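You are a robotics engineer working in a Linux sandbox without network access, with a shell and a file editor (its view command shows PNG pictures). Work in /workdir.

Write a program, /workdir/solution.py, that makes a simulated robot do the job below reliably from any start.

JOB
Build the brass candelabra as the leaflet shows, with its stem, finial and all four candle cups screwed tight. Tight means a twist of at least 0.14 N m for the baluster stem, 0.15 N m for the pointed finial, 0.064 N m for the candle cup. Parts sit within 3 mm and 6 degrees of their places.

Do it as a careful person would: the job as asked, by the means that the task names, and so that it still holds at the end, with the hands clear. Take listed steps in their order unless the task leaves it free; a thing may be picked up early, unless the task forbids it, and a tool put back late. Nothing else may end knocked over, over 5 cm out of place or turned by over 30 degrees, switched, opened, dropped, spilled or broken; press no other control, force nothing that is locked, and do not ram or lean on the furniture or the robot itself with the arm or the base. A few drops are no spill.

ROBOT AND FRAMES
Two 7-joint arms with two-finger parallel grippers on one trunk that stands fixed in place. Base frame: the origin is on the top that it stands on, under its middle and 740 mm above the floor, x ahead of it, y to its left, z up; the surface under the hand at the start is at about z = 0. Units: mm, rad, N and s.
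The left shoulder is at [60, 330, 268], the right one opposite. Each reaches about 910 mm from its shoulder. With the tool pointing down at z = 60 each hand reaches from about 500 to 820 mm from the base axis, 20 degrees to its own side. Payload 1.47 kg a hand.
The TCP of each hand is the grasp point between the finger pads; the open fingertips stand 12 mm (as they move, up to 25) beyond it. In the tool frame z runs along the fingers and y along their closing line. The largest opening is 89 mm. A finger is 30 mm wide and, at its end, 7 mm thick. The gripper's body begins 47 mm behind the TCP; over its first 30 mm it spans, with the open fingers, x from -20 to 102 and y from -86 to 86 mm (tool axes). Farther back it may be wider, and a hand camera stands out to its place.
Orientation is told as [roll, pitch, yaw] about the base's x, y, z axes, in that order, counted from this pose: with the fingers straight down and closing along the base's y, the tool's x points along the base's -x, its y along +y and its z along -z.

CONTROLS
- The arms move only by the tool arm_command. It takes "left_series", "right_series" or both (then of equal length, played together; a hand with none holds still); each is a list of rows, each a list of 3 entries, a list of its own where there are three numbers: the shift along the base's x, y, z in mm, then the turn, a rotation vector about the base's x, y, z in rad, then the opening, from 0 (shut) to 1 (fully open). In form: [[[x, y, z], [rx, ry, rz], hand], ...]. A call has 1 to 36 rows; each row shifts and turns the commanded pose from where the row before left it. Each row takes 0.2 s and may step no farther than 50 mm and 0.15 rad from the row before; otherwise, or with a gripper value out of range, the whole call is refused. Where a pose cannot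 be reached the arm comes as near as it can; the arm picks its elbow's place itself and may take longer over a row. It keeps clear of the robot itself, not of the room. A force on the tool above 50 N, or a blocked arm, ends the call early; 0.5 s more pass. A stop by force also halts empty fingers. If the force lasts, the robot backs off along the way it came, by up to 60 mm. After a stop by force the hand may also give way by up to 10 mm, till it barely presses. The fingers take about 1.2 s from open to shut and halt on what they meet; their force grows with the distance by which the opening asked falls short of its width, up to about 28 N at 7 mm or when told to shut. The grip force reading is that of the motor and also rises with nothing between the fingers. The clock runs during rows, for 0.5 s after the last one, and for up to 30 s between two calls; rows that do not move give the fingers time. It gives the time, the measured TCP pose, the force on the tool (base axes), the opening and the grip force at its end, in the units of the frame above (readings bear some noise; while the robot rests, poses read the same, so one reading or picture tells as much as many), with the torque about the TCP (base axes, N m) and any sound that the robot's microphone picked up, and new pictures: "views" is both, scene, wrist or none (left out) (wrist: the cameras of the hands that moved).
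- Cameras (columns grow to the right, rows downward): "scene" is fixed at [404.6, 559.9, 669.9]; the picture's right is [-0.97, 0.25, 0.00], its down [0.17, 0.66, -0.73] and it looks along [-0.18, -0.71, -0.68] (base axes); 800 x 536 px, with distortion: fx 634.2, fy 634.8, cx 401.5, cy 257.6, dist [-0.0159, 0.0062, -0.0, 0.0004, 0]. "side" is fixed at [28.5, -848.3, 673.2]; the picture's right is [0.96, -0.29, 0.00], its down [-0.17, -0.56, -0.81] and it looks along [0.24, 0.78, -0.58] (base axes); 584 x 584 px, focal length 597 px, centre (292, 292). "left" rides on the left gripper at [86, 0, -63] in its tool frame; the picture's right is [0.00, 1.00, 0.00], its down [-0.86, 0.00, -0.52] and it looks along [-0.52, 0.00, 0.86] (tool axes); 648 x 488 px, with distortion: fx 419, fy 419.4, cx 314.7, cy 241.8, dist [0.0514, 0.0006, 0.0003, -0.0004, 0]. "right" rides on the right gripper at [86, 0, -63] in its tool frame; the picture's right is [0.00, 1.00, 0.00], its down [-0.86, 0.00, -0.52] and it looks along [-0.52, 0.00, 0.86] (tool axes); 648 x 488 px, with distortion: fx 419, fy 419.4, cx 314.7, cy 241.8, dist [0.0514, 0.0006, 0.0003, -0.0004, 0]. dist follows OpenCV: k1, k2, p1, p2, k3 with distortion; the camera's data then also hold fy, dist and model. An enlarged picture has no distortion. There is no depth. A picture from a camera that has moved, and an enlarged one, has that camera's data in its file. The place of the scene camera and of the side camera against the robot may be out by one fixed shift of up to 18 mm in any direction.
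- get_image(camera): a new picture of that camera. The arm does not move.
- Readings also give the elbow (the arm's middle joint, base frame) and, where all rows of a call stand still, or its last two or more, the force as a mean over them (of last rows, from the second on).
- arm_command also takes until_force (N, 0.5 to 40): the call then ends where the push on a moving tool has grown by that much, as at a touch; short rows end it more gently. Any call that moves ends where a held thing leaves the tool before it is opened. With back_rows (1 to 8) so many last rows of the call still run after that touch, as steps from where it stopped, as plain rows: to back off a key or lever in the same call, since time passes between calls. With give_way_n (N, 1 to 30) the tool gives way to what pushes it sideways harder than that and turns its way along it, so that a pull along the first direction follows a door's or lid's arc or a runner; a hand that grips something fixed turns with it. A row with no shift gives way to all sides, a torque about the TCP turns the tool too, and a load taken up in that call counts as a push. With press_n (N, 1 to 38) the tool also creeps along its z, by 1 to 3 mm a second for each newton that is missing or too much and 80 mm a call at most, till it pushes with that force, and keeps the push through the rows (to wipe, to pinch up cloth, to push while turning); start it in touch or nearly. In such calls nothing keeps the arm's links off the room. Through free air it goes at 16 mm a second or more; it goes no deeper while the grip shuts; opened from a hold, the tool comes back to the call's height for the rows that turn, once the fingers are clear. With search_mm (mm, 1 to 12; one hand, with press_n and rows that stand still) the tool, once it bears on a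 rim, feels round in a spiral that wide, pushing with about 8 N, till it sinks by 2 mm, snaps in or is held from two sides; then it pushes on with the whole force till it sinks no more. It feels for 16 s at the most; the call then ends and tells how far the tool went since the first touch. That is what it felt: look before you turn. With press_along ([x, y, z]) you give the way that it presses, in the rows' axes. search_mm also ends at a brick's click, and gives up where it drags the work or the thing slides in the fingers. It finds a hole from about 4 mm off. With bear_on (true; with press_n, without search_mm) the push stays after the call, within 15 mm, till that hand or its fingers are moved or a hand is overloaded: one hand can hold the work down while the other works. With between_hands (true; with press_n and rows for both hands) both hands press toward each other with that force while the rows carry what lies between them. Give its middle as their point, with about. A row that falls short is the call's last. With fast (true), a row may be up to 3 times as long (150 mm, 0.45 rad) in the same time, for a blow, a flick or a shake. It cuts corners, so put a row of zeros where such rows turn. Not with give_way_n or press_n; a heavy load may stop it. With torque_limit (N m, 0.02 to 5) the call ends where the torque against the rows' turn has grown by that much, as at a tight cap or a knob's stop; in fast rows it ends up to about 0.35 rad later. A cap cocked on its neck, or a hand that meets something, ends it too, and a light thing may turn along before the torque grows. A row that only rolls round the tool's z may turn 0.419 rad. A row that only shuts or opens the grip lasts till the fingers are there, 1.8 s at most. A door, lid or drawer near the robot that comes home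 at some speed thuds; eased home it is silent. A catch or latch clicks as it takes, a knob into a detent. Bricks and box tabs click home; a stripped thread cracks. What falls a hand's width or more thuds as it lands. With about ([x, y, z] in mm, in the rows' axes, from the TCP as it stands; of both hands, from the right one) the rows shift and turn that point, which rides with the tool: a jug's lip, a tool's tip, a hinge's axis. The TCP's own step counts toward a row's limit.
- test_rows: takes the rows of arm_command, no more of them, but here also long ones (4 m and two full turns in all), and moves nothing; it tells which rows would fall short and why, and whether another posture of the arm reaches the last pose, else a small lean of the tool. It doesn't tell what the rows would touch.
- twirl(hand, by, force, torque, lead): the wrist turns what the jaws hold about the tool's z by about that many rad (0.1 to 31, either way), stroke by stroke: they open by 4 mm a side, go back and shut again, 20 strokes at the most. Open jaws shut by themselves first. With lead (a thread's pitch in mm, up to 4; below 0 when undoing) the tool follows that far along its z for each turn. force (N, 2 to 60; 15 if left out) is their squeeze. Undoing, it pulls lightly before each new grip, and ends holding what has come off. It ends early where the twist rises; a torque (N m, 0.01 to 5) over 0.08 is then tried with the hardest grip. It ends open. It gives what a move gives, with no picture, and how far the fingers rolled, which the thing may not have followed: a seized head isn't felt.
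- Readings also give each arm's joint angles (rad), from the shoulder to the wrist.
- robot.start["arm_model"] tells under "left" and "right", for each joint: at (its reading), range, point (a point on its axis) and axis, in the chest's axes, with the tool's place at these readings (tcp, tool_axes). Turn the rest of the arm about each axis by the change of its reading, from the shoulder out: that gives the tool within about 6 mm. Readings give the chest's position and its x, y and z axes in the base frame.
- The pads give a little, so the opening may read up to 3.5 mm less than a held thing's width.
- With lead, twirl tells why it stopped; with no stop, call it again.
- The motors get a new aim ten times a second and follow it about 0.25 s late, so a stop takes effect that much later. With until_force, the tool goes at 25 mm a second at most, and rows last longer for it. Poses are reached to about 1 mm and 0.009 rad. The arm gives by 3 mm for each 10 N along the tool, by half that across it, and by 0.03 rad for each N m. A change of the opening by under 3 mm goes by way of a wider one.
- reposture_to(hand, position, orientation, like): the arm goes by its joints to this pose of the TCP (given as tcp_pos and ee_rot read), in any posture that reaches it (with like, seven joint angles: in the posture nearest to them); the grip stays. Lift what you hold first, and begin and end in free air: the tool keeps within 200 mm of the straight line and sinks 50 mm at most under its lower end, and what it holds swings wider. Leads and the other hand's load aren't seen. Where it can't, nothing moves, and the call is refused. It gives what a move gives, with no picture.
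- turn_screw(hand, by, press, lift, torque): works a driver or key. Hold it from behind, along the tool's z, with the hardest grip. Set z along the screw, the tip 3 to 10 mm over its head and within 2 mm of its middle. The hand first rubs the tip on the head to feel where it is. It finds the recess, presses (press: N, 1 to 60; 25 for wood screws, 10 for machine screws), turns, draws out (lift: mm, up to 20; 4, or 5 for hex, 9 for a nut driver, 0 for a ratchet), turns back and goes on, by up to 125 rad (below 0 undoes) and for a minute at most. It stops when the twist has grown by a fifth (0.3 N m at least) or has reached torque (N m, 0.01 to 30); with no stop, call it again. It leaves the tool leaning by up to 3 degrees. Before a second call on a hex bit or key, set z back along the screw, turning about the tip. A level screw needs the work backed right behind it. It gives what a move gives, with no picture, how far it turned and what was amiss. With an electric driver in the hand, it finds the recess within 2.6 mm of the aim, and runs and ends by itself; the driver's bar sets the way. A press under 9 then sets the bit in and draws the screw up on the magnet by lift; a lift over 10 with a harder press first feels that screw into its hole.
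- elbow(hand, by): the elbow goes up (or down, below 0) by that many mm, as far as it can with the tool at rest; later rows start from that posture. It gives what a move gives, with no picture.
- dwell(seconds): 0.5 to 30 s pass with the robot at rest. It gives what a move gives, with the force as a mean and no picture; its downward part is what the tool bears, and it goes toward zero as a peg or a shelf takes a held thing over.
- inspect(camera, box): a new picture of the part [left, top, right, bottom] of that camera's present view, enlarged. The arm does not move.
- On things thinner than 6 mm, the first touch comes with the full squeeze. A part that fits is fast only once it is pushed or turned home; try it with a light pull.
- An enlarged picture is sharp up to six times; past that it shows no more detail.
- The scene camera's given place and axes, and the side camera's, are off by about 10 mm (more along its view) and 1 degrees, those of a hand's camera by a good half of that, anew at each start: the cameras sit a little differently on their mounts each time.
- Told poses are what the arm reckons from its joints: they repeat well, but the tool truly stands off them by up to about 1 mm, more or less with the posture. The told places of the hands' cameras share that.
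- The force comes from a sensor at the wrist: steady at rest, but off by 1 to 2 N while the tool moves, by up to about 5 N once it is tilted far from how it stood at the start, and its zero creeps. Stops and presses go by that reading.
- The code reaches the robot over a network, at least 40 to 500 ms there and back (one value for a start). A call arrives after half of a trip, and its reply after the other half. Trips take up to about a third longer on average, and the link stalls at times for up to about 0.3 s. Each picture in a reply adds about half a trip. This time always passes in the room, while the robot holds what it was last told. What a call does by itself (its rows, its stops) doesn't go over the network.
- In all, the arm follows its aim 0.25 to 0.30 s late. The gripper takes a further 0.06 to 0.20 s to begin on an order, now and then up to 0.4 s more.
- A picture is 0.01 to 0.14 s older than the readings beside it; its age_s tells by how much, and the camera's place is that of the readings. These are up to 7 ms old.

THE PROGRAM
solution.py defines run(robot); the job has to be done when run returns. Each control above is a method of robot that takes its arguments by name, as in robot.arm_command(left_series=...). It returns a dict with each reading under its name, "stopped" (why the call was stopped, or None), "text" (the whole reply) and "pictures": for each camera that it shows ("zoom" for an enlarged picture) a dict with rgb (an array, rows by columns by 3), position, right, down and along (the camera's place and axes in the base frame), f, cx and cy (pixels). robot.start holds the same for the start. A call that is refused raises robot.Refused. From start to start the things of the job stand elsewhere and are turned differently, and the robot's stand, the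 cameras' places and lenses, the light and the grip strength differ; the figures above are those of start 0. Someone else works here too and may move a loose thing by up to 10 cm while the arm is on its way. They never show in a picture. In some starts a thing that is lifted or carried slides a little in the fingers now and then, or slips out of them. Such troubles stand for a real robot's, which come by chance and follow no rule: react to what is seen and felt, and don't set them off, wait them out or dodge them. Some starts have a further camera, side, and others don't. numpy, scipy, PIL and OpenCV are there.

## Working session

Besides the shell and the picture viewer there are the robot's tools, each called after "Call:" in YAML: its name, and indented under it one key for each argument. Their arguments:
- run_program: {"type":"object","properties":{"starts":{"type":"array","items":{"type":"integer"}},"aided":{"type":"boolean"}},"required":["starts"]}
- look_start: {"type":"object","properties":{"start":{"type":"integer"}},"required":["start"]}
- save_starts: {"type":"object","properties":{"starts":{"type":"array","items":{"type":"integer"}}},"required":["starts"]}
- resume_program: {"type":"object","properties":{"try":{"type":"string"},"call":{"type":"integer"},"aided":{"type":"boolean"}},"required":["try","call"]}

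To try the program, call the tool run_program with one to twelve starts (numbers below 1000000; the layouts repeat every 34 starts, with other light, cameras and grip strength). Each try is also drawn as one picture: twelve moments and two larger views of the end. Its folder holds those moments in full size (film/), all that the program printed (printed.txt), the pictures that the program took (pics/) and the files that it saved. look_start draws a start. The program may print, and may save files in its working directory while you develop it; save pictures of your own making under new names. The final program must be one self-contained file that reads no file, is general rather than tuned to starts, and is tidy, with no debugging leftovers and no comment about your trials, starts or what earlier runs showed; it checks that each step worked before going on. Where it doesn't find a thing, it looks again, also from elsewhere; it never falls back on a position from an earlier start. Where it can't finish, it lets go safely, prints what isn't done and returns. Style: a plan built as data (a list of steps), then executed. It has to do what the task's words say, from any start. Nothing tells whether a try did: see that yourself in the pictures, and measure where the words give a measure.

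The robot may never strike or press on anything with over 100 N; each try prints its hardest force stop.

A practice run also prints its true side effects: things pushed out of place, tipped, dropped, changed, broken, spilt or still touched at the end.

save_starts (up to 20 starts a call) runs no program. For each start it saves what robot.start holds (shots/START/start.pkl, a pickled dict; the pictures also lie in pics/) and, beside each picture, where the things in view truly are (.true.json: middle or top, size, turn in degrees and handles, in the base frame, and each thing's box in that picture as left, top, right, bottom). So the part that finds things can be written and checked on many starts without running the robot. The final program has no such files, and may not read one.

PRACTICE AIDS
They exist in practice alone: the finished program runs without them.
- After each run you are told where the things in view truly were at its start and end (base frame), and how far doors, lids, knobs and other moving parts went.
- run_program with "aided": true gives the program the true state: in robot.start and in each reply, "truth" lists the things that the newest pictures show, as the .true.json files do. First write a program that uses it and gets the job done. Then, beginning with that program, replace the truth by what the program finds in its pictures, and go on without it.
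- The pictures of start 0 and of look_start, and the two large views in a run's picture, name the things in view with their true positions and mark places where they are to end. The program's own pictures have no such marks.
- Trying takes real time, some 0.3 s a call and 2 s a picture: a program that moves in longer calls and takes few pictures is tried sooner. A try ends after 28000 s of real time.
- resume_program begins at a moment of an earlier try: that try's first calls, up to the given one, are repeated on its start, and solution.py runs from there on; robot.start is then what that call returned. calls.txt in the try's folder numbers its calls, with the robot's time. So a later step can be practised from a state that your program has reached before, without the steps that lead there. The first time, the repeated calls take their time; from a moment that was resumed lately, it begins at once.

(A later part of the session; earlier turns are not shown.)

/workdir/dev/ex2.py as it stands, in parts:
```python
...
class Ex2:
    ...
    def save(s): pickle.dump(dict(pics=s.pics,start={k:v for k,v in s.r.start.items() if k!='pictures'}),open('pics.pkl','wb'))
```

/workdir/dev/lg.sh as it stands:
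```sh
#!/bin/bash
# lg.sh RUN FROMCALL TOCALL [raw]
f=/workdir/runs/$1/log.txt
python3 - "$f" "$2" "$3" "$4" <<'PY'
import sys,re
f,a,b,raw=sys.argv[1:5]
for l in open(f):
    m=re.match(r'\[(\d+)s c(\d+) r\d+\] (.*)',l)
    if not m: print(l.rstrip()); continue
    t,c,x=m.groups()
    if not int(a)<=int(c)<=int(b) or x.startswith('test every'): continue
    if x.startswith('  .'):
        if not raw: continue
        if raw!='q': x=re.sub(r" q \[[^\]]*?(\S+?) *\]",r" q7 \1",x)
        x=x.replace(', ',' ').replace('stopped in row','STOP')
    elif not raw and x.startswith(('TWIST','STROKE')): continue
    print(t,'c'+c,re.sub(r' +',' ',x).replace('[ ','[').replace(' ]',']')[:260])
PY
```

```bash
cd /workdir && dev/lg.sh 020_start209 649 657 r | cut -c1-250; echo; dev/lg.sh 020_start209 766 772 r| cut -c1-250; grep -l -a "twirl" runs/*/calls.txt | head; sed -n 1,60p src/i_plan.py
```

```text
1195 c650  . r [436.7 127.3 176.3] [-0. -0. -1.49] F [-0.3 0.3 0.0] T [-0.05 -0.03 -0.01] g 21.5 q7 -0.68 right joints allow a turn about the tool's z of: [4.014 -2.793]
1197 c652  . r [436.3 127.7 176.8] [0. -0. -3.04] F [-0.3 0.3 0.2] T [-0.04 -0.05 0.01] g 21.5 q7 0.79 right joints allow a turn about the tool's z of: [2.443 -4.363]
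1197 c653 FIT 35 arm at [448.81 127.86 0.2] moved [0.34 -0.25 -0.04] [-0.01 0.17 -0.03] support 0.39
1202 c654  . r [437.2 126.2 81.1] [-0. -0.01 -3.04] F [-0.5 0.5 0.3] T [-0.08 -0.08 0.01] g 21.5 q7 0.78 right joints allow a turn about the tool's z of: [2.793 -4.363]
1204 c655  . r [437.0 127.6 60.8] [-0. -0.01 -3.04] F [-0.8 -0.8 1.9] T [-0.05 -0.03 0.02] g 21.5 q7 0.78 right joints allow a turn about the tool's z of: [2.793 -4.363] STOP 6 (right hand): the force on the tool changed by as much as was asked; the 
1206 c656  . r [436.9 127.4 60.8] [-0. -0.01 -3.04] F [-1.0 -0.2 1.7] T [-0.06 -0.05 0.01] g 21.5 q7 0.78 right joints allow a turn about the tool's z of: [2.793 -4.363] STOP 5 (right hand): the force on the tool changed by as much as was asked; the 
1206 c656 SETBACK mount ('arm', 2) the hand met something on its way to the arm
1208 c657  . r [437.1 126.1 329.3] [-0. -0.01 -3.04] F [-0.4 0.2 -0.7] T [-0.04 -0.05 0.01] g 21.5 q7 0.78 right joints allow a turn about the tool's z of: [2.443 -4.014]
1208 c657 PICK arm [216. -88. 29.] tilt 1 pinch 0 cost 1.5 fetch l[239. -99. 47.] lean 1 c0.0 bring l[277. 106. 186.] lean 0 c1.1

1402 c767  . r [438.0 127.2 177.5] [-0.01 -0.01 -3.04] F [-0.3 0.5 -0.2] T [-0.08 -0.03 -0.01] g 22.5 q7 0.77 right joints allow a turn about the tool's z of: [2.443 -4.363]
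1402 c768 FIT 50 arm at [448.78 127.8 0.36] moved [-0.11 -0.05 0.04] [-0.11 -0.18 0.07] support 0.38
1407 c769  . r [436.4 126.2 81.7] [0. 0. -3.04] F [-0.4 0.5 -0.2] T [-0.07 -0.05 0.0] g 22.5 q7 0.79 right joints allow a turn about the tool's z of: [2.793 -4.363]
1410 c770  . r [437.0 127.4 60.9] [0.01 -0.01 -3.04] F [-0.6 -0.8 0.9] T [-0.06 -0.03 0.01] g 22.0 q7 0.79 right joints allow a turn about the tool's z of: [2.793 -4.363] STOP 6 (right hand): the force on the tool changed by as much as was asked; the
1411 c771  . r [436.9 127.9 61.1] [-0. -0. -3.03] F [-0.5 0.0 1.0] T [-0.09 -0.04 0.0] g 22.5 q7 0.78 right joints allow a turn about the tool's z of: [2.793 -4.363] STOP 5 (right hand): the force on the tool changed by as much as was asked; the comm
1411 c771 SETBACK mount ('arm', 4) the hand met something on its way to the arm
1414 c772  . r [437.2 125.1 329.1] [0.01 -0.01 -3.04] F [-0.3 0.5 -0.7] T [-0.08 -0.02 0.0] g 22.5 q7 0.78 right joints allow a turn about the tool's z of: [2.443 -4.014]
1414 c772 PICK arm [411. 124. 29.] tilt 0 pinch 5 cost 6.6 fetch r[381. 113. 63.] lean 0 c0.0 bring r[472. -312. 63.] lean 0 c4.2
runs/007_start12/calls.txt


# ---------------------------------------------------------------- planning grasps and routes

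SAFE_HEIGHT = 330.0
WALLS = np.array([700, 790])  # how far ahead and to the sides the links may go; the room beyond has not been looked at
STEPS_ROUND = np.arange(24) * np.pi / 12


@dataclass(frozen=True)
class Pinch:
    """Where the pads may close on a part: across the axis through a point, the fingertips reaching `depth` past it."""
    point: tuple
    width: float
    depth: float
    cost: float = 0.0
    use: str = "fit"  # "pass" serves to hand the part over or to move it, "move" only to move it
    spare: float = 1.0  # how much of the depth may be given up to keep the fingers off the table
    axis: tuple = (0, 0, 1)
    closing: tuple = None  # the line along which the pads close, unless the part is round there
    play: float = 0.0  # how far that line may be turned about the axis
    offset: tuple = (0, 0, 0)  # from the point to the middle of the pads
    aside: float = 0.0  # how far below the middle of leaning pads the point lies

    def from_above(self):
        return tool_down(self.point + (fingertip(self.width) - self.depth) * Z, 0)


FLANKS, SLOPE, COLLAR = (0, 1, 0), (0.68, 0, -0.73), (ARM_REACH, 0, 44.5)
PINCHES = {
    "foot": [Pinch((0, 0, 42), 7.6, 6.5), Pinch((0, 0, 43), 7.6, 4, 2, aside=9)],
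    "stem": [Pinch((0, 0, 104), 26, 26), Pinch((0, 0, 42), 29.6, 9, 3), Pinch((0, 0, 44), 29.6, 6, 1, "move", aside=5)],
    "hub": [Pinch((0, 0, 9), 55.8, 5), Pinch((0, 0, 12), 55.8, 5, 2, aside=7)],
    "finial": [Pinch((0, 0, 41), 23.6, 10, spare=4), Pinch((0, 0, 41), 23.6, 6, 1), Pinch((0, 0, 41), 23.6, 5, 1, "move", aside=7)],
    "pan": [Pinch((0, 0, 9), 47.5, 7), Pinch((0, 0, 9), 47.5, 3.5, 2), Pinch((0, 0, 9), 47.5, 4, 3, aside=7),
            Pinch((0, 0, 6), 47.5, 2, 3, "pass")],
    "cup": [Pinch((0, 0, 33), 28, 13), Pinch((0, 0, 30), 27, 8, 1, spare=2), Pinch((0, 0, 30), 27, 6, 1, "move", aside=5),
            Pinch((0, 0, 22), 27, 5, 2, "move", aside=-5)],
    "arm": [Pinch((12.5, 0, 27), 11, 5.5, closing=FLANKS), Pinch((24, 0, 26), 8.6, 7.5, 3, closing=FLANKS),
            Pinch((21, 0, 28.5), 8.6, 3.5, 2, "move", closing=FLANKS),
            Pinch((0, 0, 7), 8, 3.5, 0, "pass", 3, closing=(1, 0, 0), offset=(0, 0, -12)),
            Pinch(COLLAR, 20, 7, 1.5, "pass", 4, closing=(1, 0, 0), play=0.8),
            Pinch(COLLAR, 20, 7, 2, "pass", 4, closing=(1, 0, 0), play=0.8, aside=8),
            Pinch((32, 0, 18), 9, 5, 2, "move", 2.5, axis=SLOPE), Pinch((32, 0, 18), 9, 3.5, 3, "move", 2, axis=SLOPE, aside=10),
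            Pinch((0, 0, 16), 31.8, 3.5, 3, "move", 3.2, axis=FLANKS, closing=(0, 0, 1), offset=(-8, 0, 0))],
}
RACK_PLATE = 6.0  # what a part lies on may be so high without showing on the map


@dataclass(frozen=True, eq=False)
class Grasp:
    tool: np.ndarray  # the tool's pose in the part's frame
    pinch: Pinch
    cost: float = 0.0

    @property
    def gap(self):
        """The opening with which the fingers come and go."""
        return self.pinch.width + (11 if self.pinch.width < 15 else 14)
```

```bash
cd /workdir && cat src/b_shapes.py | sed -n 1,88p; dev/lg.sh 020_start222 276 304 r | grep -v TWIST | cut -c1-170
```

```text
# ---------------------------------------------------------------- shapes of the parts

def resample(corners, step):
    """The polyline through the corners, with points at most `step` apart."""
    corners = np.array(corners, float)
    pieces = [np.linspace(a, b, int(np.ceil(length(b - a) / step)), endpoint=False) for a, b in itertools.pairwise(corners)]
    return np.concatenate(pieces + [corners[-1:]])


def lathed(profile, at=(0, 0, 0), square=False, scallops=0.0):
    """Rings round a vertical axis, from (radius, height) corners listed with the metal on their left."""
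    profile = resample(profile, 1.6)
    count = 24 if square else 8 * int(np.clip(profile[:, 0].max() / 1.9, 4, 22))
    around = np.arange(count) * 2 * np.pi / count
    ring = np.c_[np.cos(around), np.sin(around), np.zeros(count)]
    if square:
        ring /= np.abs(ring).max(1, keepdims=True)
    radius = profile[:, :1] + scallops * np.cos(12 * around) * (profile[:, :1] > 15) * profile[:, 1:] / 10
    return np.maximum(radius, 0.01)[..., None] * ring + profile[:, 1:, None] * Z + at


def bent_tube(path, radius):
    """Rings along a smooth curve through (x, z) corners."""
    curve = CubicSpline(np.r_[0, np.cumsum(np.linalg.norm(np.diff(path, axis=0), axis=1))], np.insert(path, 1, 0, 1))
    along = np.arange(0, curve.x[-1], 1.5)
    across = np.cross(Y, unit(curve(along, 1)))[:, None]
    around = np.arange(24)[:, None] * 2 * np.pi / 24
    return curve(along)[:, None] + radius * (np.cos(around) * across + np.sin(around) * Y)


class Shape:
    """A surface made of stacks of rings: its facets and the edges between them."""

    def __init__(self, *stacks):
        centres, normals, edges = [], [], []
        for rings in stacks:
            onward = np.roll(rings, -1, 1)
            normal = unit(np.cross(onward[:-1] - rings[1:], onward[1:] - rings[:-1]))
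            centres.append((rings[:-1] + rings[1:] + onward[:-1] + onward[1:]).reshape(-1, 3) / 4)
            normals.append(normal.reshape(-1, 3))
            for start, end, *sides in ((rings[1:-1], onward[1:-1], normal[:-1], normal[1:]),
                                       (rings[:-1], rings[1:], normal, np.roll(normal, 1, 1))):
                edges.append(np.stack([(start + end) / 2, end - start, *sides], 2).reshape(-1, 4, 3))
        self.points, self.normals = np.concatenate(centres), np.concatenate(normals)
        self.edges = np.concatenate(edges)
        self.sharp = (self.edges[:, 2] * self.edges[:, 3]).sum(1) < 0.75
        low, high = self.points.min(0), self.points.max(0)
        self.middle, self.height, self.span = (low + high) / 2, high[2], length(high - low)
        spaced = np.unique((self.points // 4).astype(int), axis=0, return_index=True)[1]
        spaced = np.random.default_rng(0).permutation(spaced)
        self.skin, normals = self.points[spaced], self.normals[spaced]
        self.tree = cKDTree(self.points)
        self.inside, outside = self.skin - 1.5 * normals, self.skin + 5 * normals
        outside = outside[(self.distance(outside) > 3.5) & (((outside - self.middle) * normals).sum(1) > 0)]
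        self.outside = np.resize(outside, self.inside.shape)
        self.heart = self.inside[np.linalg.norm(self.inside - self.middle, axis=1).argmin()]
        self.girth = min(high - low)

    def distance(self, points):
        """How far points lie outside the surface (negative within)."""
        distance, nearest = self.tree.query(points)
        return distance * np.sign(((points - self.points[nearest]) * self.normals[nearest]).sum(-1))


HOLE_CIRCLE, ARM_REACH = 19.0, 71.7
QUARTERS = [turn(Z * k * np.pi / 2) for k in range(4)]
SHAPES = {
    "foot": Shape(lathed([(56, 0), (57.8, 0), (57.8, 4.2), (55, 5), (45, 9), (35, 14.5), (25, 21), (19, 26.5), (16, 31),
                          (15.1, 33.7), (3.8, 33.7), (3.8, 46.8), (3.1, 48), (0, 48)])),
    "stem": Shape(lathed([(0, 0), (15, 0), (15, 4.3), (10, 10.5), (10, 16), (11.4, 22), (14, 29), (14.7, 35), (14.8, 42),
                          (14, 48), (13, 55), (11.7, 62), (10.4, 70), (9, 78), (8, 86.5), (10.5, 90), (11.2, 92),
                          (8.5, 97), (9, 99), (13, 104), (13, 105.2), (2.9, 105.2), (2.9, 133), (2, 135), (0, 135)])),
    "hub": Shape(lathed([(3.2, 2), (3.2, 0), (26.5, 0), (27.9, 1.4), (27.9, 16.3), (26.5, 18), (3.2, 18), (3.2, 16)]),
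                 *(lathed([(5, 18), (4, 18), (4, 0), (5, 0)], HOLE_CIRCLE * quarter @ X, square=True)
                   for quarter in QUARTERS)),
    "finial": Shape(lathed([(0, 0), (9.9, 0), (9.9, 3.4), (7, 7), (6.7, 18), (7.5, 21), (6, 26), (10, 33), (11.8, 38),
                            (11.8, 43), (9.9, 49), (5.7, 57.4), (1, 68), (0, 68)])),
    "arm": Shape(lathed([(0, 0), (3, 0), (4, 1.6), (4, 17), (5.5, 17), (5.5, 31.8), (0, 31.8)], square=True),
                 bent_tube([(5.3, 25.4), (17.3, 30.3), (21.7, 28.3), (32.2, 17.7), (41.6, 6.9), (47.2, 4.3), (60.2, 5.3),
                            (64.9, 9.3), (71.2, 20.5), (71.7, 26.8), (71.7, 34)], 4.3),
                 lathed([(4.3, 34), (7, 36.8), (4.7, 39.8), (10, 43.3), (10, 46), (2.7, 46), (2.7, 57), (1.9, 58), (0, 58)],
                        ARM_REACH * X)),
    "pan": Shape(lathed([(3.8, 1), (3.8, 0), (21.8, 0), (24, 10), (22.4, 10), (20.8, 2.3), (3.8, 2.3), (3.8, 1)],
                        scallops=0.55)),
    "cup": Shape(lathed([(0, 0), (9.9, 0), (9.9, 3), (7.5, 6.5), (8, 9), (9.5, 12), (12.9, 15.6), (13.4, 22), (13.4, 30),
                         (13.8, 36), (14.4, 40), (14.4, 41.5), (11.4, 41.5), (11.4, 20), (0, 20)])),
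}
535 c276  . l [263.8 36.8 212.6] [-0. -0. -1.42] F [-0.7 0.2 0.1] T [-0.02 -0.08 -0.01] g 23.7 q7 2.39 left joints allow a turn about the tool's z of: [5.76 -1.222]
536 c277  . l [263.8 36.8 212.6] [-0. -0. -1.42] F [-0.6 0.1 0.2] T [0.0 -0.08 -0.01] g 23.7 q7 2.39 left joints allow a turn about the tool's z of: [5.76 -1.222]
542 c278  . l [264.0 36.1 212.3] [0. 0.01 2.53] F [0.5 -0.2 0.7] T [-0.06 -0.04 -0.18] g 23.7 q7 0.23 left joints allow a turn about the tool's z of: [3.491 -3.491] STOP 
542 c278 STROKE 6.15 [264. 36.1 212.3] [0.5 -0.2 0.7] [-0.06 -0.04 -0.18]
544 c279  . l [263.9 36.2 212.2] [0. 0.01 2.53] F [-0.4 0.4 0.2] T [-0.05 -0.06 -0.03] g 33.6 q7 0.23 left joints allow a turn about the tool's z of: [3.491 -3.491]
545 c280  . l [264.1 36.3 213.9] [0. 0.01 2.73] F [-0.5 0.4 0.1] T [-0.05 -0.06 -0.02] g 33.6 q7 0.42 left joints allow a turn about the tool's z of: [3.665 -3.316]
547 c281  . l [264.2 36.2 213.9] [0. 0.01 2.73] F [-0.6 -0.3 0.3] T [-0.05 -0.06 -0.02] g 23.7 q7 0.42 left joints allow a turn about the tool's z of: [3.665 -3.316]
548 c282  . l [264.2 36.2 213.9] [0. 0.01 2.73] F [-0.7 -0.3 0.3] T [-0.05 -0.06 -0.01] g 23.7 q7 0.42 left joints allow a turn about the tool's z of: [3.665 -3.316]
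549 c283  . l [264.2 36.0 213.8] [0. 0.01 2.73] F [-2.9 2.5 6.6] T [0.0 -0.02 -0.03] g 23.7 q7 0.42 left joints allow a turn about the tool's z of: [3.665 -3.316]
551 c284  . l [264.8 35.9 213.7] [0. 0.01 2.67] F [-1.4 2.0 5.8] T [-0.03 0.0 0.1] g 23.7 q7 0.36 left joints allow a turn about the tool's z of: [3.665 -3.316]
552 c285  . l [264.3 36.1 213.5] [-0. 0.01 2.61] F [-0.2 0.8 3.5] T [-0.07 -0.04 0.11] g 23.7 q7 0.31 left joints allow a turn about the tool's z of: [4.363 -3.316]
554 c286  . l [264.7 35.8 213.4] [0. 0.01 2.55] F [-0.6 0.6 3.6] T [-0.02 -0.04 0.08] g 23.7 q7 0.24 left joints allow a turn about the tool's z of: [3.491 -3.491]
555 c287  . l [264.4 36.0 213.4] [0. 0.01 2.48] F [0.4 0.6 3.3] T [0.01 -0.11 0.14] g 23.7 q7 0.18 left joints allow a turn about the tool's z of: [3.491 -3.491]
556 c288  . l [264.5 35.9 213.3] [0. 0.01 2.43] F [1.1 0.2 3.2] T [-0.03 -0.01 0.16] g 23.0 q7 0.13 left joints allow a turn about the tool's z of: [4.189 -3.491]
558 c289  . l [264.5 35.8 213.3] [0. 0.01 2.38] F [0.8 0.0 3.5] T [-0.01 -0.07 0.16] g 23.7 q7 0.09 left joints allow a turn about the tool's z of: [3.316 -3.665]
559 c290  . l [264.3 35.9 213.3] [0. 0.02 2.34] F [0.6 0.5 3.6] T [-0.02 -0.05 0.17] g 23.7 q7 0.05 left joints allow a turn about the tool's z of: [3.316 -3.665]
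561 c291  . l [264.3 35.5 213.2] [-0. 0.01 2.3] F [0.7 -0.1 3.4] T [-0.07 0.01 0.15] g 23.7 q7 0.01 left joints allow a turn about the tool's z of: [3.316 -3.665]
562 c292  . l [264.4 35.4 213.2] [-0. 0.01 2.26] F [1.0 -0.1 3.3] T [-0.04 -0.05 0.15] g 23.7 q7 -0.03 left joints allow a turn about the tool's z of: [4.014 -3.665]
564 c293  . l [264.3 35.5 213.2] [0. 0.01 2.2] F [-1.6 1.2 4.5] T [-0.05 0.02 0.13] g 23.7 q7 -0.08 left joints allow a turn about the tool's z of: [3.142 -3.84]
565 c294  . l [264.5 35.2 213.1] [0. 0.01 2.16] F [-0.9 0.4 4.2] T [-0.05 0.0 0.13] g 23.7 q7 -0.13 left joints allow a turn about the tool's z of: [3.142 -3.84]
566 c295  . l [264.1 35.7 213.0] [-0. 0.02 2.1] F [-0.1 -1.2 3.2] T [0.0 -0.1 0.1] g 23.7 q7 -0.18 left joints allow a turn about the tool's z of: [3.142 -3.84]
568 c296  . l [264.3 35.3 212.9] [0. 0.01 2.04] F [-0.8 0.8 4.2] T [-0.05 0.04 0.11] g 23.7 q7 -0.24 left joints allow a turn about the tool's z of: [2.967 -4.014]
569 c297  . l [264.2 35.7 212.7] [0. 0.01 1.98] F [-2.2 -0.6 3.9] T [-0.02 -0.04 0.14] g 23.0 q7 -0.3 left joints allow a turn about the tool's z of: [2.967 -4.014]
571 c298  . l [264.2 35.4 212.7] [0. 0.01 1.93] F [-0.7 0.1 2.8] T [-0.03 -0.04 0.17] g 23.7 q7 -0.34 left joints allow a turn about the tool's z of: [2.967 -4.014]
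572 c299  . l [264.2 35.6 212.7] [0. 0.01 1.89] F [-0.7 0.2 3.1] T [-0.02 -0.02 0.19] g 23.7 q7 -0.38 left joints allow a turn about the tool's z of: [2.793 -4.189]
574 c300  . l [264.2 35.5 212.6] [-0. 0.01 1.85] F [-0.9 0.0 3.3] T [-0.01 -0.05 0.14] g 23.7 q7 -0.41 left joints allow a turn about the tool's z of: [2.793 -4.189]
575 c301  . l [264.2 35.7 212.6] [0. 0.01 1.81] F [-1.6 -0.1 3.3] T [-0.01 -0.03 0.16] g 23.7 q7 -0.46 left joints allow a turn about the tool's z of: [2.793 -4.189]
576 c302  . l [264.1 35.7 212.5] [0. 0.01 1.76] F [-1.3 -0.2 3.2] T [-0.06 -0.01 0.16] g 23.7 q7 -0.5 left joints allow a turn about the tool's z of: [2.793 -4.189]
578 c303  . l [264.1 35.6 212.4] [0. 0.01 1.71] F [-0.8 -0.1 3.1] T [-0.04 0.01 0.12] g 23.7 q7 -0.55 left joints allow a turn about the tool's z of: [2.618 -4.363]
579 c304  . l [263.7 36.3 211.2] [0. 0.01 1.71] F [-0.2 0.3 0.5] T [-0.03 -0.03 -0.02] g 38.1 q7 -0.55 left joints allow a turn about the tool's z of: [2.618 -4.363]
```

```bash
cd /workdir && ls runs/020_start209/fits | head -100 | tr '\n' ' '; ls runs/020_start209/pics | awk -F_ '$1>=645 && $1<=657' | tr '\n' ' '; ls runs/020_start209/pics | wc -l; sed -n 650,656p runs/020_start209/calls.txt | cut -c1-200
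```

```text
001.pkl 001_fit_cup.jpg 002.pkl 002_fit_cup.jpg 003.pkl 003_fit_cup.jpg 004.pkl 004_hold_cup.jpg 005.pkl 005_fit_foot.jpg 006.pkl 006_hold_foot.jpg 007.pkl 007_fit_stem.jpg 008.pkl 008_fit_foot.jpg 009.pkl 009_fit_stem.jpg 010.pkl 010_hold_stem.jpg 011.pkl 011_fit_foot.jpg 012.pkl 012_fit_stem.jpg 013.pkl 013_fit_stem.jpg 014.pkl 014_fit_stem.jpg 015.pkl 015_fit_hub.jpg 016.pkl 016_fit_foot.jpg 017.pkl 017_fit_hub.jpg 018.pkl 018_hold_hub.jpg 019.pkl 019_fit_stem.jpg 020.pkl 020_fit_hub.jpg 021.pkl 021_fit_hub.jpg 022.pkl 022_fit_hub.jpg 023.pkl 023_fit_finial.jpg 024.pkl 024_hold_finial.jpg 025.pkl 025_fit_hub.jpg 026.pkl 026_fit_finial.jpg 027.pkl 027_fit_finial.jpg 028.pkl 028_fit_finial.jpg 029.pkl 029_fit_arm.jpg 030.pkl 030_hold_arm.jpg 031.pkl 031_fit_hub.jpg 032.pkl 032_fit_arm.jpg 033.pkl 033_fit_arm.jpg 034.pkl 034_fit_arm.jpg 035.pkl 035_fit_arm.jpg 036.pkl 036_fit_arm.jpg 037.pkl 037_hold_arm.jpg 038.pkl 038_fit_hub.jpg 039.pkl 039_fit_arm.jpg 040.pkl 040_fit_arm.jpg 041.pkl 041_fit_arm.jpg 042.pkl 042_fit_arm.jpg 043.pkl 043_hold_arm.jpg 044.pkl 044_fit_arm.jpg 045.pkl 045_hold_arm.jpg 046.pkl 046_fit_hub.jpg 047.pkl 047_fit_arm.jpg 048.pkl 048_fit_arm.jpg 049.pkl 049_fit_arm.jpg 050.pkl 050_fit_arm.jpg 522
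650 1194.9 s arm_command
651 1195.1 s inspect
652 1197.1 s arm_command
653 1197.4 s inspect
654 1202.4 s arm_command
655 1204.5 s arm_command
656 1206.2 s arm_command
```

```bash
cd /workdir && python3 -c "
from PIL import Image
a=Image.open('runs/020_start209/fits/035_fit_arm.jpg'); b=Image.open('runs/020_start209/fits/050_fit_arm.jpg'); print(a.size,b.size)
c=Image.new('RGB',(max(a.width,b.width),a.height+b.height)); c.paste(a,(0,0)); c.paste(b,(0,a.height)); c.thumbnail((1400,1000)); c.save('view/a.png')"; grep -a -A3 twirl runs/007_start12/printed.txt | head -20 | cut -c1-250
```

```text
(1296, 488) (1296, 488)
[136] twirl t=78.1 p=[307.4, 62.0, 174.3] r=[0.007, 0.007, -0.332] F=[-0.1, -0.2, 0.0] T=[0.03, -0.02, 0.01] gap=12.9 gf=0.1 q=[0.937, -0.279, -0.105, 2.489, -0.038, 0.941, -2.615] stop=None ['fingers rolled: 12.008', 'strokes: 5']
[218] twirl t=126.3 p=[306.6, 61.7, 171.9] r=[0.009, -0.007, 0.228] F=[-0.1, -0.2, -0.1] T=[0.03, 0.0, 0.0] gap=12.9 gf=0.0 q=[0.759, -0.281, 0.072, 2.499, 0.012, 0.927, -2.093] stop=None ['fingers rolled: 12.008', 'strokes: 5']
[345] twirl t=201.6 p=[306.7, 62.3, 171.0] r=[-0.004, -0.012, 1.647] F=[-0.1, -0.4, -0.4] T=[0.06, -0.01, 0.0] gap=12.9 gf=0.1 q=[0.555, -0.286, 0.267, 2.498, 0.08, 0.93, -0.73] stop=None ['fingers rolled: 11.153', 'strokes: 10']
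[419] twirl t=250.7 p=[306.2, 62.6, 171.3] r=[-0.007, -0.014, 2.213] F=[-0.3, 0.0, -0.3] T=[0.01, -0.04, 0.0] gap=12.9 gf=0.1 q=[0.464, -0.293, 0.354, 2.492, 0.113, 0.941, -0.194] stop=None ['fingers rolled: 12.008', 'strokes: 6']
  pic 4 scene on [364, 296, 412, 332]
```

View /workdir/view/a.png

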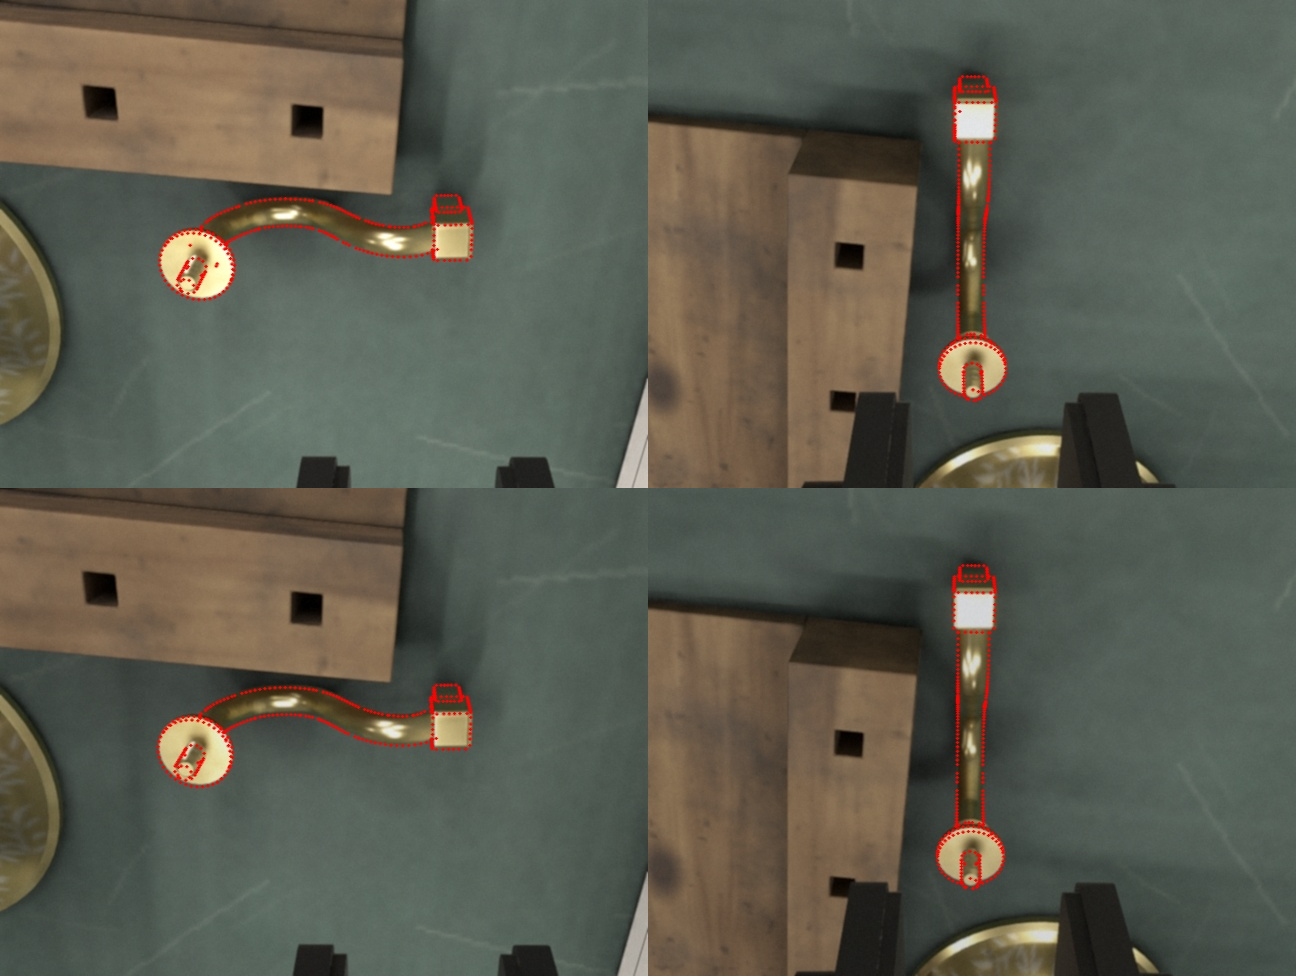

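```bash
cd /workdir && dev/lg.sh 020_start206 1018 1125 | cut -c1-200 | grep -v "SINK"; echo; dev/lg.sh 020_start206 1080 1089 q | cut -c1-260
```

```text
1708 c1018 FIT 90 cup at [203.74 28.78 186.47] moved [0.68 0.06 -0.45] [1.67 -0.64 -0.99] support 0.27
1708 c1018 FIT 91 cup at [203.75 28.76 186.56] moved [0.69 0.03 -5.71] [1.68 -0.66 -1.08] support 0.27
1708 c1018 FIT 92 cup at [204.39 27.32 191.54] moved [1.17 -0.85 -6.07] [0.15 -1.1 -0.84] support 0.12
1708 c1018 SEAT cup [0.93 0.64 -0.35] 1.8 0.27
1708 c1018 STEP ('mount', 'cup', 3)
1710 c1019 PICK cup [170. -127. 21.] tilt 0 pinch 0 cost 0.1 fetch l[170. -127. 45.] lean 0 c0.0 bring l[276. 197. 231.] lean 0 c0.1
1721 c1027 FIT 93 cup at [170.67 -127.92 1.49] moved [0.28 -0.75 1.48] [-0.01 -0. -0.52] support 0.4
1730 c1031 GAP 0.0
1732 c1032 SETBACK mount ('cup', 3) the fingers did not shut on the cup
1734 c1033 PICK cup [497. 153. 21.] tilt 0 pinch 0 cost 0.0 fetch r[497. 153. 45.] lean 0 c0.0 bring r[155. 149. 230.] lean 0 c0.0
1750 c1042 FIT 94 cup at [496.44 151.52 0.] moved [-0.48 -1.14 0.] [-0.01 -0.01 0.23] support 0.46
1761 c1047 BRING r[155. 149. 231.] lean 0 c0.0
1768 c1052 HOLD 95 cup at [155.69 149.09 250.91] moved [-0.11 -0.13 1.49] [0.4 -0.32 0.01] support 0.41
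1772 c1057 FIT 96 pan at [153.61 147.67 183.25] moved [-1.04 -1.33 -1.26] [-0.01 0. 0.86] support 0.42
1834 c1088 SETBACK mount ('cup', 3) the right hand did not get there (out of reach)
1849 c1102 FIT 97 cup at [153.71 148.34 184.42] moved [-0.36 1.09 -0.14] [-1.16 -1.35 0.38] support 0.29
1849 c1102 FIT 98 cup at [153.69 148.35 184.53] moved [-0.4 1.09 -5.38] [-1.13 -1.37 0.35] support 0.29
1849 c1102 FIT 99 cup at [154.17 148.55 191.15] moved [-0.22 1.13 -4.12] [-0.72 -2.22 0.79] support 0.11
1849 c1102 SEAT cup [0.12 0.67 -0.13] 1.8 0.29
1849 c1102 STEP ('mount', 'cup', 4)
1851 c1103 PICK cup [171. -128. 21.] tilt 0 pinch 0 cost 1.1 fetch l[171. -128. 45.] lean 0 c0.0 bring l[274. 198. 231.] lean 0 c0.1
1867 c1112 FIT 100 cup at [172.91 -127.36 0.21] moved [2.24 0.56 0.21] [-0. 0. -0.02] support 0.0
1867 c1112 SETBACK mount ('cup', 4) the cup is no longer where it was

1825 c1080  . r [153.1 149.6 231.8] [0.01 0. -1.36] F [0.2 0.2 -0.5] T [-0.01 0.01 -0.03] g 38.2 q [0.82 0.07 0.58 1.96 -0.05 1.12 -0.37] right joints allow a turn about the tool's z of: [3.316 -2.618]
1826 c1081  . r [152.9 149.7 231.8] [0. 0. -1.36] F [0.1 0.7 -0.6] T [-0.06 0.04 -0.03] g 27.4 q [0.82 0.07 0.58 1.96 -0.04 1.12 -0.37] right joints allow a turn about the tool's z of: [3.316 -2.618]
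1827 c1082  . r [152.9 149.7 231.8] [0. 0. -1.36] F [0.4 0.4 -0.4] T [-0.01 0.1 -0.03] g 27.4 q [0.82 0.07 0.58 1.96 -0.04 1.12 -0.37] right joints allow a turn about the tool's z of: [3.316 -2.618]
1828 c1083  . r [152.3 150.3 231.2] [0.01 0. -1.36] F [-0.9 -0.1 3.7] T [-0.08 -0.04 -0.09] g 27.4 q [0.82 0.07 0.58 1.96 -0.05 1.12 -0.36] right joints allow a turn about the tool's z of: [3.316 -2.618]
1830 c1084  . r [152.5 150.4 231.3] [0.01 0. -1.4] F [-0.2 1.6 2.4] T [0.06 -0.07 0.09] g 27.4 q [0.82 0.07 0.58 1.96 -0.05 1.11 -0.32] right joints allow a turn about the tool's z of: [3.316 -3.316]
1830 c1084 TWIST 0.12 [-0.2 1.6 2.4]
1831 c1085  . r [152.4 150.3 231.2] [0.01 0.01 -1.42] F [-0.3 1.8 2.6] T [-0.01 -0.05 0.1] g 27.4 q [0.82 0.07 0.58 1.97 -0.05 1.11 -0.3] right joints allow a turn about the tool's z of: [3.316 -2.793]
1831 c1085 TWIST 0.13 [-0.3 1.8 2.6]
1832 c1086  . r [153.0 150.1 228.6] [0.01 0. -1.43] F [0.7 0.7 -0.4] T [-0.08 0.08 -0.03] g 41.8 q [0.82 0.07 0.57 1.97 -0.05 1.11 -0.29] right joints allow a turn about the tool's z of: [3.316 -2.793]
1833 c1087  . r [152.8 149.9 243.4] [0.01 0. -1.43] F [0.6 0.3 -1.0] T [-0.02 0.07 -0.02] g 41.8 q [0.82 0.06 0.58 1.94 -0.04 1.15 -0.3] right hand out of reach approached as far as the arm can: row 2 (row 2: the arm would meet the other arm; short by 11.0 mm 
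1834 c1088  . r [152.7 149.9 243.4] [0.01 0. -1.43] F [0.5 0.1 -0.8] T [0.0 0.05 -0.03] g 41.8 q [0.82 0.06 0.58 1.94 -0.04 1.15 -0.3] right hand out of reach approached as far as the arm can: row 1 (row 1: the arm would meet the other arm; short by 5.0 mm and
1834 c1088 SETBACK mount ('cup', 3) the right hand did not get there (out of reach)
1835 c1089  . r [152.7 149.9 243.4] [0.01 0. -1.43] F [0.6 0.4 -0.8] T [-0.04 0.07 -0.03] g 41.8 q [0.82 0.06 0.58 1.94 -0.04 1.15 -0.3] right hand out of reach approached as far as the arm can: row 1 (row 1: the arm would meet the other arm; short by 27.0 mm 
```

```bash
cd /workdir && cat src/j_bench.py
```

```text
# ---------------------------------------------------------------- the bench: what lies where, and getting about

STATIONS = (((230, 120), (480, 120), (500, 400), (300, 430)),
            ((250, 0), (420, 30), (560, 280), (420, 520), (230, 560), (280, 250)))
FOUND = 0.15  # the share of a part's edges that have to be seen where it is taken to be


class Bench:
    """The two hands, and what they have found on the table."""

    def __init__(self, robot):
        self.robot, self.hands = robot, [Hand(robot, "left"), Hand(robot, "right")]
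        self.parts, self.ground, self.site = [], None, None
        self.dead_ends, self.misses = [], []  # tool poses that a hand could not get to, and those of grasps that failed
        self.phantoms = []  # what was faintly taken for a part, and was none at a closer look
        self.surveys, self.stale = 0, True

    def loose(self, kind=None):
        return [part for part in self.parts if not part.mounted and kind in (None, part.kind)]

    def mounted(self, kind=None):
        return [part for part in self.parts if part.mounted and kind in (None, part.kind)]

    def other(self, hand):
        return self.hands[hand is self.hands[0]]

    def planner(self, without=None, grippers=()):
        solids = [part.skin for part in self.parts if part is not without] + list(grippers)
        return Planner(self.ground, solids, self.dead_ends, self.misses, HEAVY_REACH if without and without.kind == HEAVY else np.inf)

    def giver(self, spacing=5, boxes=slice(None)):
        """The points of a gripper that holds a part out, if there is one."""
        return [hand.surface(spacing, boxes) for hand in self.hands if hand.presents]

    def rise(self, hand):
        """Takes the hand up into free air, the way it came."""
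        places = hand.way_out or [np.r_[hand.tool[:2, 3], SAFE_HEIGHT - 15]]
        frames, hand.way_out = [pose(place, hand.tool[:3, :3]) for place in places if place[2] > hand.tool[2, 3] + 3], []
        if frames:
            hand.move(*frames)

    def over(self, hand, heading, reach, height):
        return tool_down(hand.chain.shoulder * [1, 1, 0] + turn(heading * Z) @ X * reach + height * Z, heading + np.pi)

    def park(self, hand):
        if not hand.parked:
            self.rise(hand)
            hand.parked = self.swing(hand, self.over(hand, 1.6 * hand.outward, 360, 560)) or bool(hand.stopped)

    def swing(self, hand, frame, joints=None):
        """Goes through free air to a pose, by a higher way where the direct one is not clear; tells whether it arrived."""
        joints = hand.chain.posture(frame) if joints is None else joints
        if self.swing_is_clear(hand, joints) and hand.swing(frame, joints):
            return True
        for position in (hand.tool[:3, 3], frame[:3, 3]):
            high = self.over(hand, bearing(position - hand.chain.shoulder), 400, 450)
            if not hand.swing(high, hand.chain.posture(high)) and hand.can_move(high):
                hand.move(high)
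        return hand.swing(frame, joints) or (hand.tool[2, 3] > 400 and hand.can_move(frame) and hand.move(frame))

    def swing_is_clear(self, hand, joints):
        if self.ground is None:
            return True
        frames = hand.chain.forward(np.linspace(hand.joints, joints, 14)[1:-1])[0]
        planner, load = self.planner(hand.held), apply(hand.hold, hand.held.shape.skin[:150]) if hand.held else None
        return all(planner.crowding(frame, float(hand.gap), load) < 0.5 for frame in frames)

    def travel(self, hand, frame, joints=None):
        if not self.other(hand).presents:
            self.park(self.other(hand))
        self.rise(hand)
        return self.swing(hand, frame, joints)

    def enter(self, route):
        """Goes to a route's gate and on to its hover; tells whether the arm can get to its end."""
        hand = route.hand
        if not self.travel(hand, route.gate, route.joints) or not hand.can_move(route.hover, route.end):
            self.dead_ends.append((hand.side, route.end))
            return False
        hand.way_out = [route.hover[:3, 3], route.gate[:3, 3]]
        hand.go(route.hover, settle=1)
        return True

    def make_room(self):
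        """Brings the hands up, the left one to its own side."""
        for hand in self.hands:
            hand.move(shifted(hand.tool, max(350 - hand.tool[2, 3], 0) * Z))
        self.hands[0].move(tool_down((400, max(250, self.hands[0].tool[1, 3]), 350), 0))

    def orbit(self, hand, place, slant=np.pi / 4):
        """Four pictures from above a place, a quarter turn apart."""
        if not self.travel(hand, tool_down((*place, SAFE_HEIGHT - 10), bearing(place - hand.chain.shoulder[:2]) + slant)):
            return []
        way, views = 1 if hand.roll_room(1) > hand.roll_room(-1) else -1, []
        for by in (0, 1, 1, 1):
            hand.roll(way * by * np.pi / 2)
            views.append(hand.view())
        return views

    def survey(self, stations):
        views = []
        for hand in sorted(self.hands, key=lambda hand: hand.parked):
            hand.set_gap(FULL_GAP)
            own = []
            for x, y in stations:
                own += self.orbit(hand, np.array([x, y * hand.outward]), np.pi / 4 + 0.25 * (self.surveys % 3 == 2))
            if hand.lens.beside_fingers is None:
                learn_table_tint(hand.lens, own)
                calibrate(hand.lens, own)
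            views += own
        self.surveys += 1
        return views

    def take_stock(self):
        """Finds every part that is not yet on the candelabra, and what else stands on the table."""
        views, mounted = [], self.mounted()
        wanted = {kind: count - len(self.mounted(kind)) for kind, count in COUNTS.items()}
        for stations, least in zip(STATIONS, (0.4, 0.3)):
            views += self.survey(stations)
            if mounted:
                self.find_candelabra(views)
            self.parts = mounted + find_parts(views, wanted, mounted + self.phantoms, least)
            if len(self.parts) == sum(COUNTS.values()):
                break
        self.ground, self.stale = Ground(views, self.parts), False
        keep(self, views)  # DEV

    def find_candelabra(self, views):
        """Follows the candelabra, should it have been pushed or turned."""
        foot = self.mounted("foot")[0]
        seen = self.refit(foot, views_of(foot, views), (3, 3, 1, 0.1, 0.1, 0.1), play=0.6)
        seen = seen if seen.support > FOUND else next(iter(find_parts(views, {"foot": 1})), foot)
        self.move_candelabra((seen.frame - foot.frame)[:3, 3] * [1, 1, 0])
        marks = self.mounted("arm") or self.mounted("hub")

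        def seen_turned(by):
            fits = []
            for part in marks[:2]:
                guess = Part(part.kind, turned(part.frame, by * Z, foot.centre))
                fits.append(fit(part.shape, guess.frame, views_of(guess, views)[:4], (2, 2, 1, 0.1, 0.1, 2), reach=(4, 2), play=0.6))
            more = np.mean([rotation_vector(frame[:3, :3] @ part.frame[:3, :3].T)[2] for (frame, _), part in zip(fits, marks)])
            return sum(support for _, support in fits) - 0.02 * abs(by), more

        if marks:
            self.move_candelabra(by=max(map(seen_turned, np.arange(-10, 11) * 0.075))[1])

    def move_candelabra(self, shift=np.zeros(3), by=0.0):
        centre = self.mounted("foot")[0].centre
        for part in self.mounted():
            part.frame = shifted(turned(part.frame, by * Z, centre), shift)
        self.site = (centre + shift)[:2]

    def shot(self, hand, point, radius):
        """An enlarged picture, with what the hands put in its way."""
        view = hand.view(point, radius)
        view.screens = np.concatenate([hand.surface(1.5, slice(2))] + self.giver(1.5, slice(4)))
        view.load = apply(hand.held.frame, hand.held.shape.points) if hand.held else np.zeros((0, 3))
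        return view

    def look(self, hand, point, radius):
        """Two enlarged pictures of a place, from either side of a roll of the tool; the last from where the hand stands."""
        home, planner = hand.tool, self.planner(hand.held, self.giver())
        load = apply(hand.hold, hand.held.shape.skin[:150]) if hand.held else None
        for by in sorted((1.55, -1.55, 0.9, -0.9), key=lambda by: (-abs(by), -hand.roll_room(np.sign(by)))):
            sweep = [home @ pose(rotation=turn(Z * by * share)) for share in (0.25, 0.5, 0.75, 1)]
            sight = apply(inverse(sweep[-1] @ CAMERA_ON_TOOL), point)
            if (hand.roll_room(np.sign(by)) > abs(by) + 0.1 and (np.abs(sight[:2]) < sight[2] * np.array([0.6, 0.45])).all()
                    and max(planner.crowding(frame, float(hand.gap), load) for frame in sweep) < 2 and hand.can_move(sweep[-1])):
                hand.roll(by)
                first = self.shot(hand, point, radius)
                hand.roll(-by)
                break
        else:
            hand.move(shifted(home, 50 * Z), settle=1)
            first = self.shot(hand, point, radius)
            hand.move(home, settle=1)
        return [first, self.shot(hand, point, radius)]

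    def refit(self, part, views, slack, **options):
        """The part as the views show it, with an eye to what hides it."""
        near = [apply(other.frame, other.shape.points) for other in self.parts
                if all(other is not hand.held for hand in self.hands) and other is not part and length(other.centre - part.centre) < 130]
        screened = [copy.copy(view) for view in views]
        for view in screened:
            view.screens = np.concatenate([view.screens, view.load, *near])
        seen = best_fit(part.kind, part.frame, screened, slack, **options)
        record(part, seen, screened)  # DEV
        return seen

    def locate(self, hand, part):
        """Looks closely at a loose part and corrects its pose."""
        upright = part.kind != "arm" and part.tilt < 0.1 and not self.other(hand).presents
        views = self.look(hand, part.centre, 0.55 * part.shape.span + 14)
        slack = (4, 4, 2, 0.1, 0.1, 10) if upright else (4, 4, 3, 5, 5, 5)
        seen = self.refit(part, views, slack, reach=(8, 4, 2, 1))
        if seen.support < 2.3 * FOUND and part.kind == "pan" and part.centre[2] < 10:
            overturned = best_fit("pan", part.frame @ pose(10 * Z, turn(np.pi * X)), views, slack, reach=(8, 4, 2, 1))
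            if overturned.support > max(seen.support, FOUND):
                part.frame = overturned.frame
                raise Setback("the pan lies the other way up")
        if seen.support < FOUND:
            if part.support < 1.25 * FOUND:
                self.phantoms.append(part)
            raise Lost(f"the {part.kind} is no longer where it was")
        rest = min((0, PEG_TOP), key=lambda z: abs(z - seen.frame[2, 3]))
        part.frame = shifted(seen.frame, (rest - seen.frame[2, 3]) * Z) if upright and abs(rest - seen.frame[2, 3]) < 3 else seen.frame
```

```bash
cd /workdir && dev/lg.sh 020_start206 1089 1102 r | sed 's/right joints allow.*\]//; s/left joints allow.*\]//' | cut -c1-260; sed -n 1086,1100p runs/020_start206/calls.txt | tr '\n' ';'; grep -a -c "meet the other arm" runs/020*/log.txt runs/017*/log.txt
```

```text
1835 c1089  . r [152.7 149.9 243.4] [0.01 0. -1.43] F [0.6 0.4 -0.8] T [-0.04 0.07 -0.03] g 41.8 q7 -0.3 right hand out of reach approached as far as the arm can: row 1 (row 1: the arm would meet the other arm; short by 27.0 mm and 0.0 rad) right joints allow 
1836 c1090  . r [152.7 149.9 243.4] [0.01 0. -1.43] F [0.6 0.3 -0.7] T [-0.02 0.07 -0.03] g 41.8 q7 -0.3 right hand out of reach approached as far as the arm can: row 1 (row 1: the arm would meet the other arm; short by 5.0 mm and 0.0 rad) right joints allow a
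1837 c1091  . r [152.7 149.9 243.4] [0.01 0. -1.43] F [0.3 0.2 -1.0] T [0.0 0.03 -0.03] g 41.8 q7 -0.3 right hand out of reach approached as far as the arm can: row 1 (row 1: the arm would meet the other arm; short by 36.0 mm and 0.0 rad) right joints allow a 
1838 c1092  . r [152.7 149.9 243.4] [0.01 0. -1.43] F [0.6 0.3 -0.6] T [-0.02 0.07 -0.02] g 41.8 q7 -0.3 right hand out of reach approached as far as the arm can: row 1 (row 1: the arm would meet the other arm; short by 5.0 mm and 0.0 rad) right joints allow a
1840 c1093  . r [135.9 62.6 450.2] [0. 0.01 -1.76] F [0.7 0.1 -0.4] T [-0.02 0.09 -0.03] g 41.8 q7 -0.01
1840 c1094  . r [136.7 62.2 449.7] [0. 0. -1.76] F [0.3 0.4 -0.4] T [-0.05 0.04 -0.03] g 41.8 q7 -0.01
1844 c1095  . r [153.2 147.9 329.8] [-0. 0. 0.79] F [0.1 0.6 -0.4] T [-0.08 0.0 -0.02] g 41.8 q7 -2.55
1846 c1097  . r [153.6 147.5 294.6] [0. 0. 0.78] F [0.3 0.2 -0.5] T [-0.02 0.03 -0.03] g 41.8 q7 -2.55 
1847 c1099  . r [154.2 147.5 294.5] [0. -0.01 -0.76] F [0.4 0.2 -0.3] T [-0.01 0.04 -0.03] g 41.8 q7 -1. 
1849 c1101  . r [153.9 147.4 294.9] [-0. 0. 0.79] F [0.6 -0.2 -0.7] T [0.05 0.07 -0.03] g 41.8 q7 -2.55 
1849 c1102 FIT 97 cup at [153.71 148.34 184.42] moved [-0.36 1.09 -0.14] [-1.16 -1.35 0.38] support 0.29
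1849 c1102 FIT 98 cup at [153.69 148.35 184.53] moved [-0.4 1.09 -5.38] [-1.13 -1.37 0.35] support 0.29
1849 c1102 FIT 99 cup at [154.17 148.55 191.15] moved [-0.22 1.13 -4.12] [-0.72 -2.22 0.79] support 0.11
1849 c1102 SEAT cup [0.12 0.67 -0.13] 1.8 0.29
1849 c1102 STEP ('mount', 'cup', 4)
1086 1837.0 s arm_command;1087 1837.9 s arm_command;1088 1839.6 s reposture_to;1089 1840.5 s reposture_to;1090 1844.2 s reposture_to;1091 1844.4 s test_rows;1092 1845.5 s arm_command;1093 1845.7 s test_rows;1094 1847.4 s arm_command;1095 1847.5 s inspect;1096 1849.3 s arm_command;1097 1849.5 s inspect;1098 1851.0 s arm_command;1099 1856.2 s reposture_to;1100 1861.1 s reposture_to;runs/020_start206/log.txt:9
runs/020_start209/log.txt:3
runs/020_start214/log.txt:1
runs/020_start217/log.txt:8
runs/020_start219/log.txt:0
runs/020_start220/log.txt:5
runs/020_start222/log.txt:4
runs/020_start226/log.txt:5
runs/020_start228/log.txt:6
runs/020_start230/log.txt:2
runs/020_start231/log.txt:4
runs/020_start236/log.txt:2
runs/017_start101/log.txt:5
runs/017_start62/log.txt:11
runs/017_start68/log.txt:2
runs/017_start75/log.txt:7
runs/017_start78/log.txt:7
runs/017_start85/log.txt:9
```

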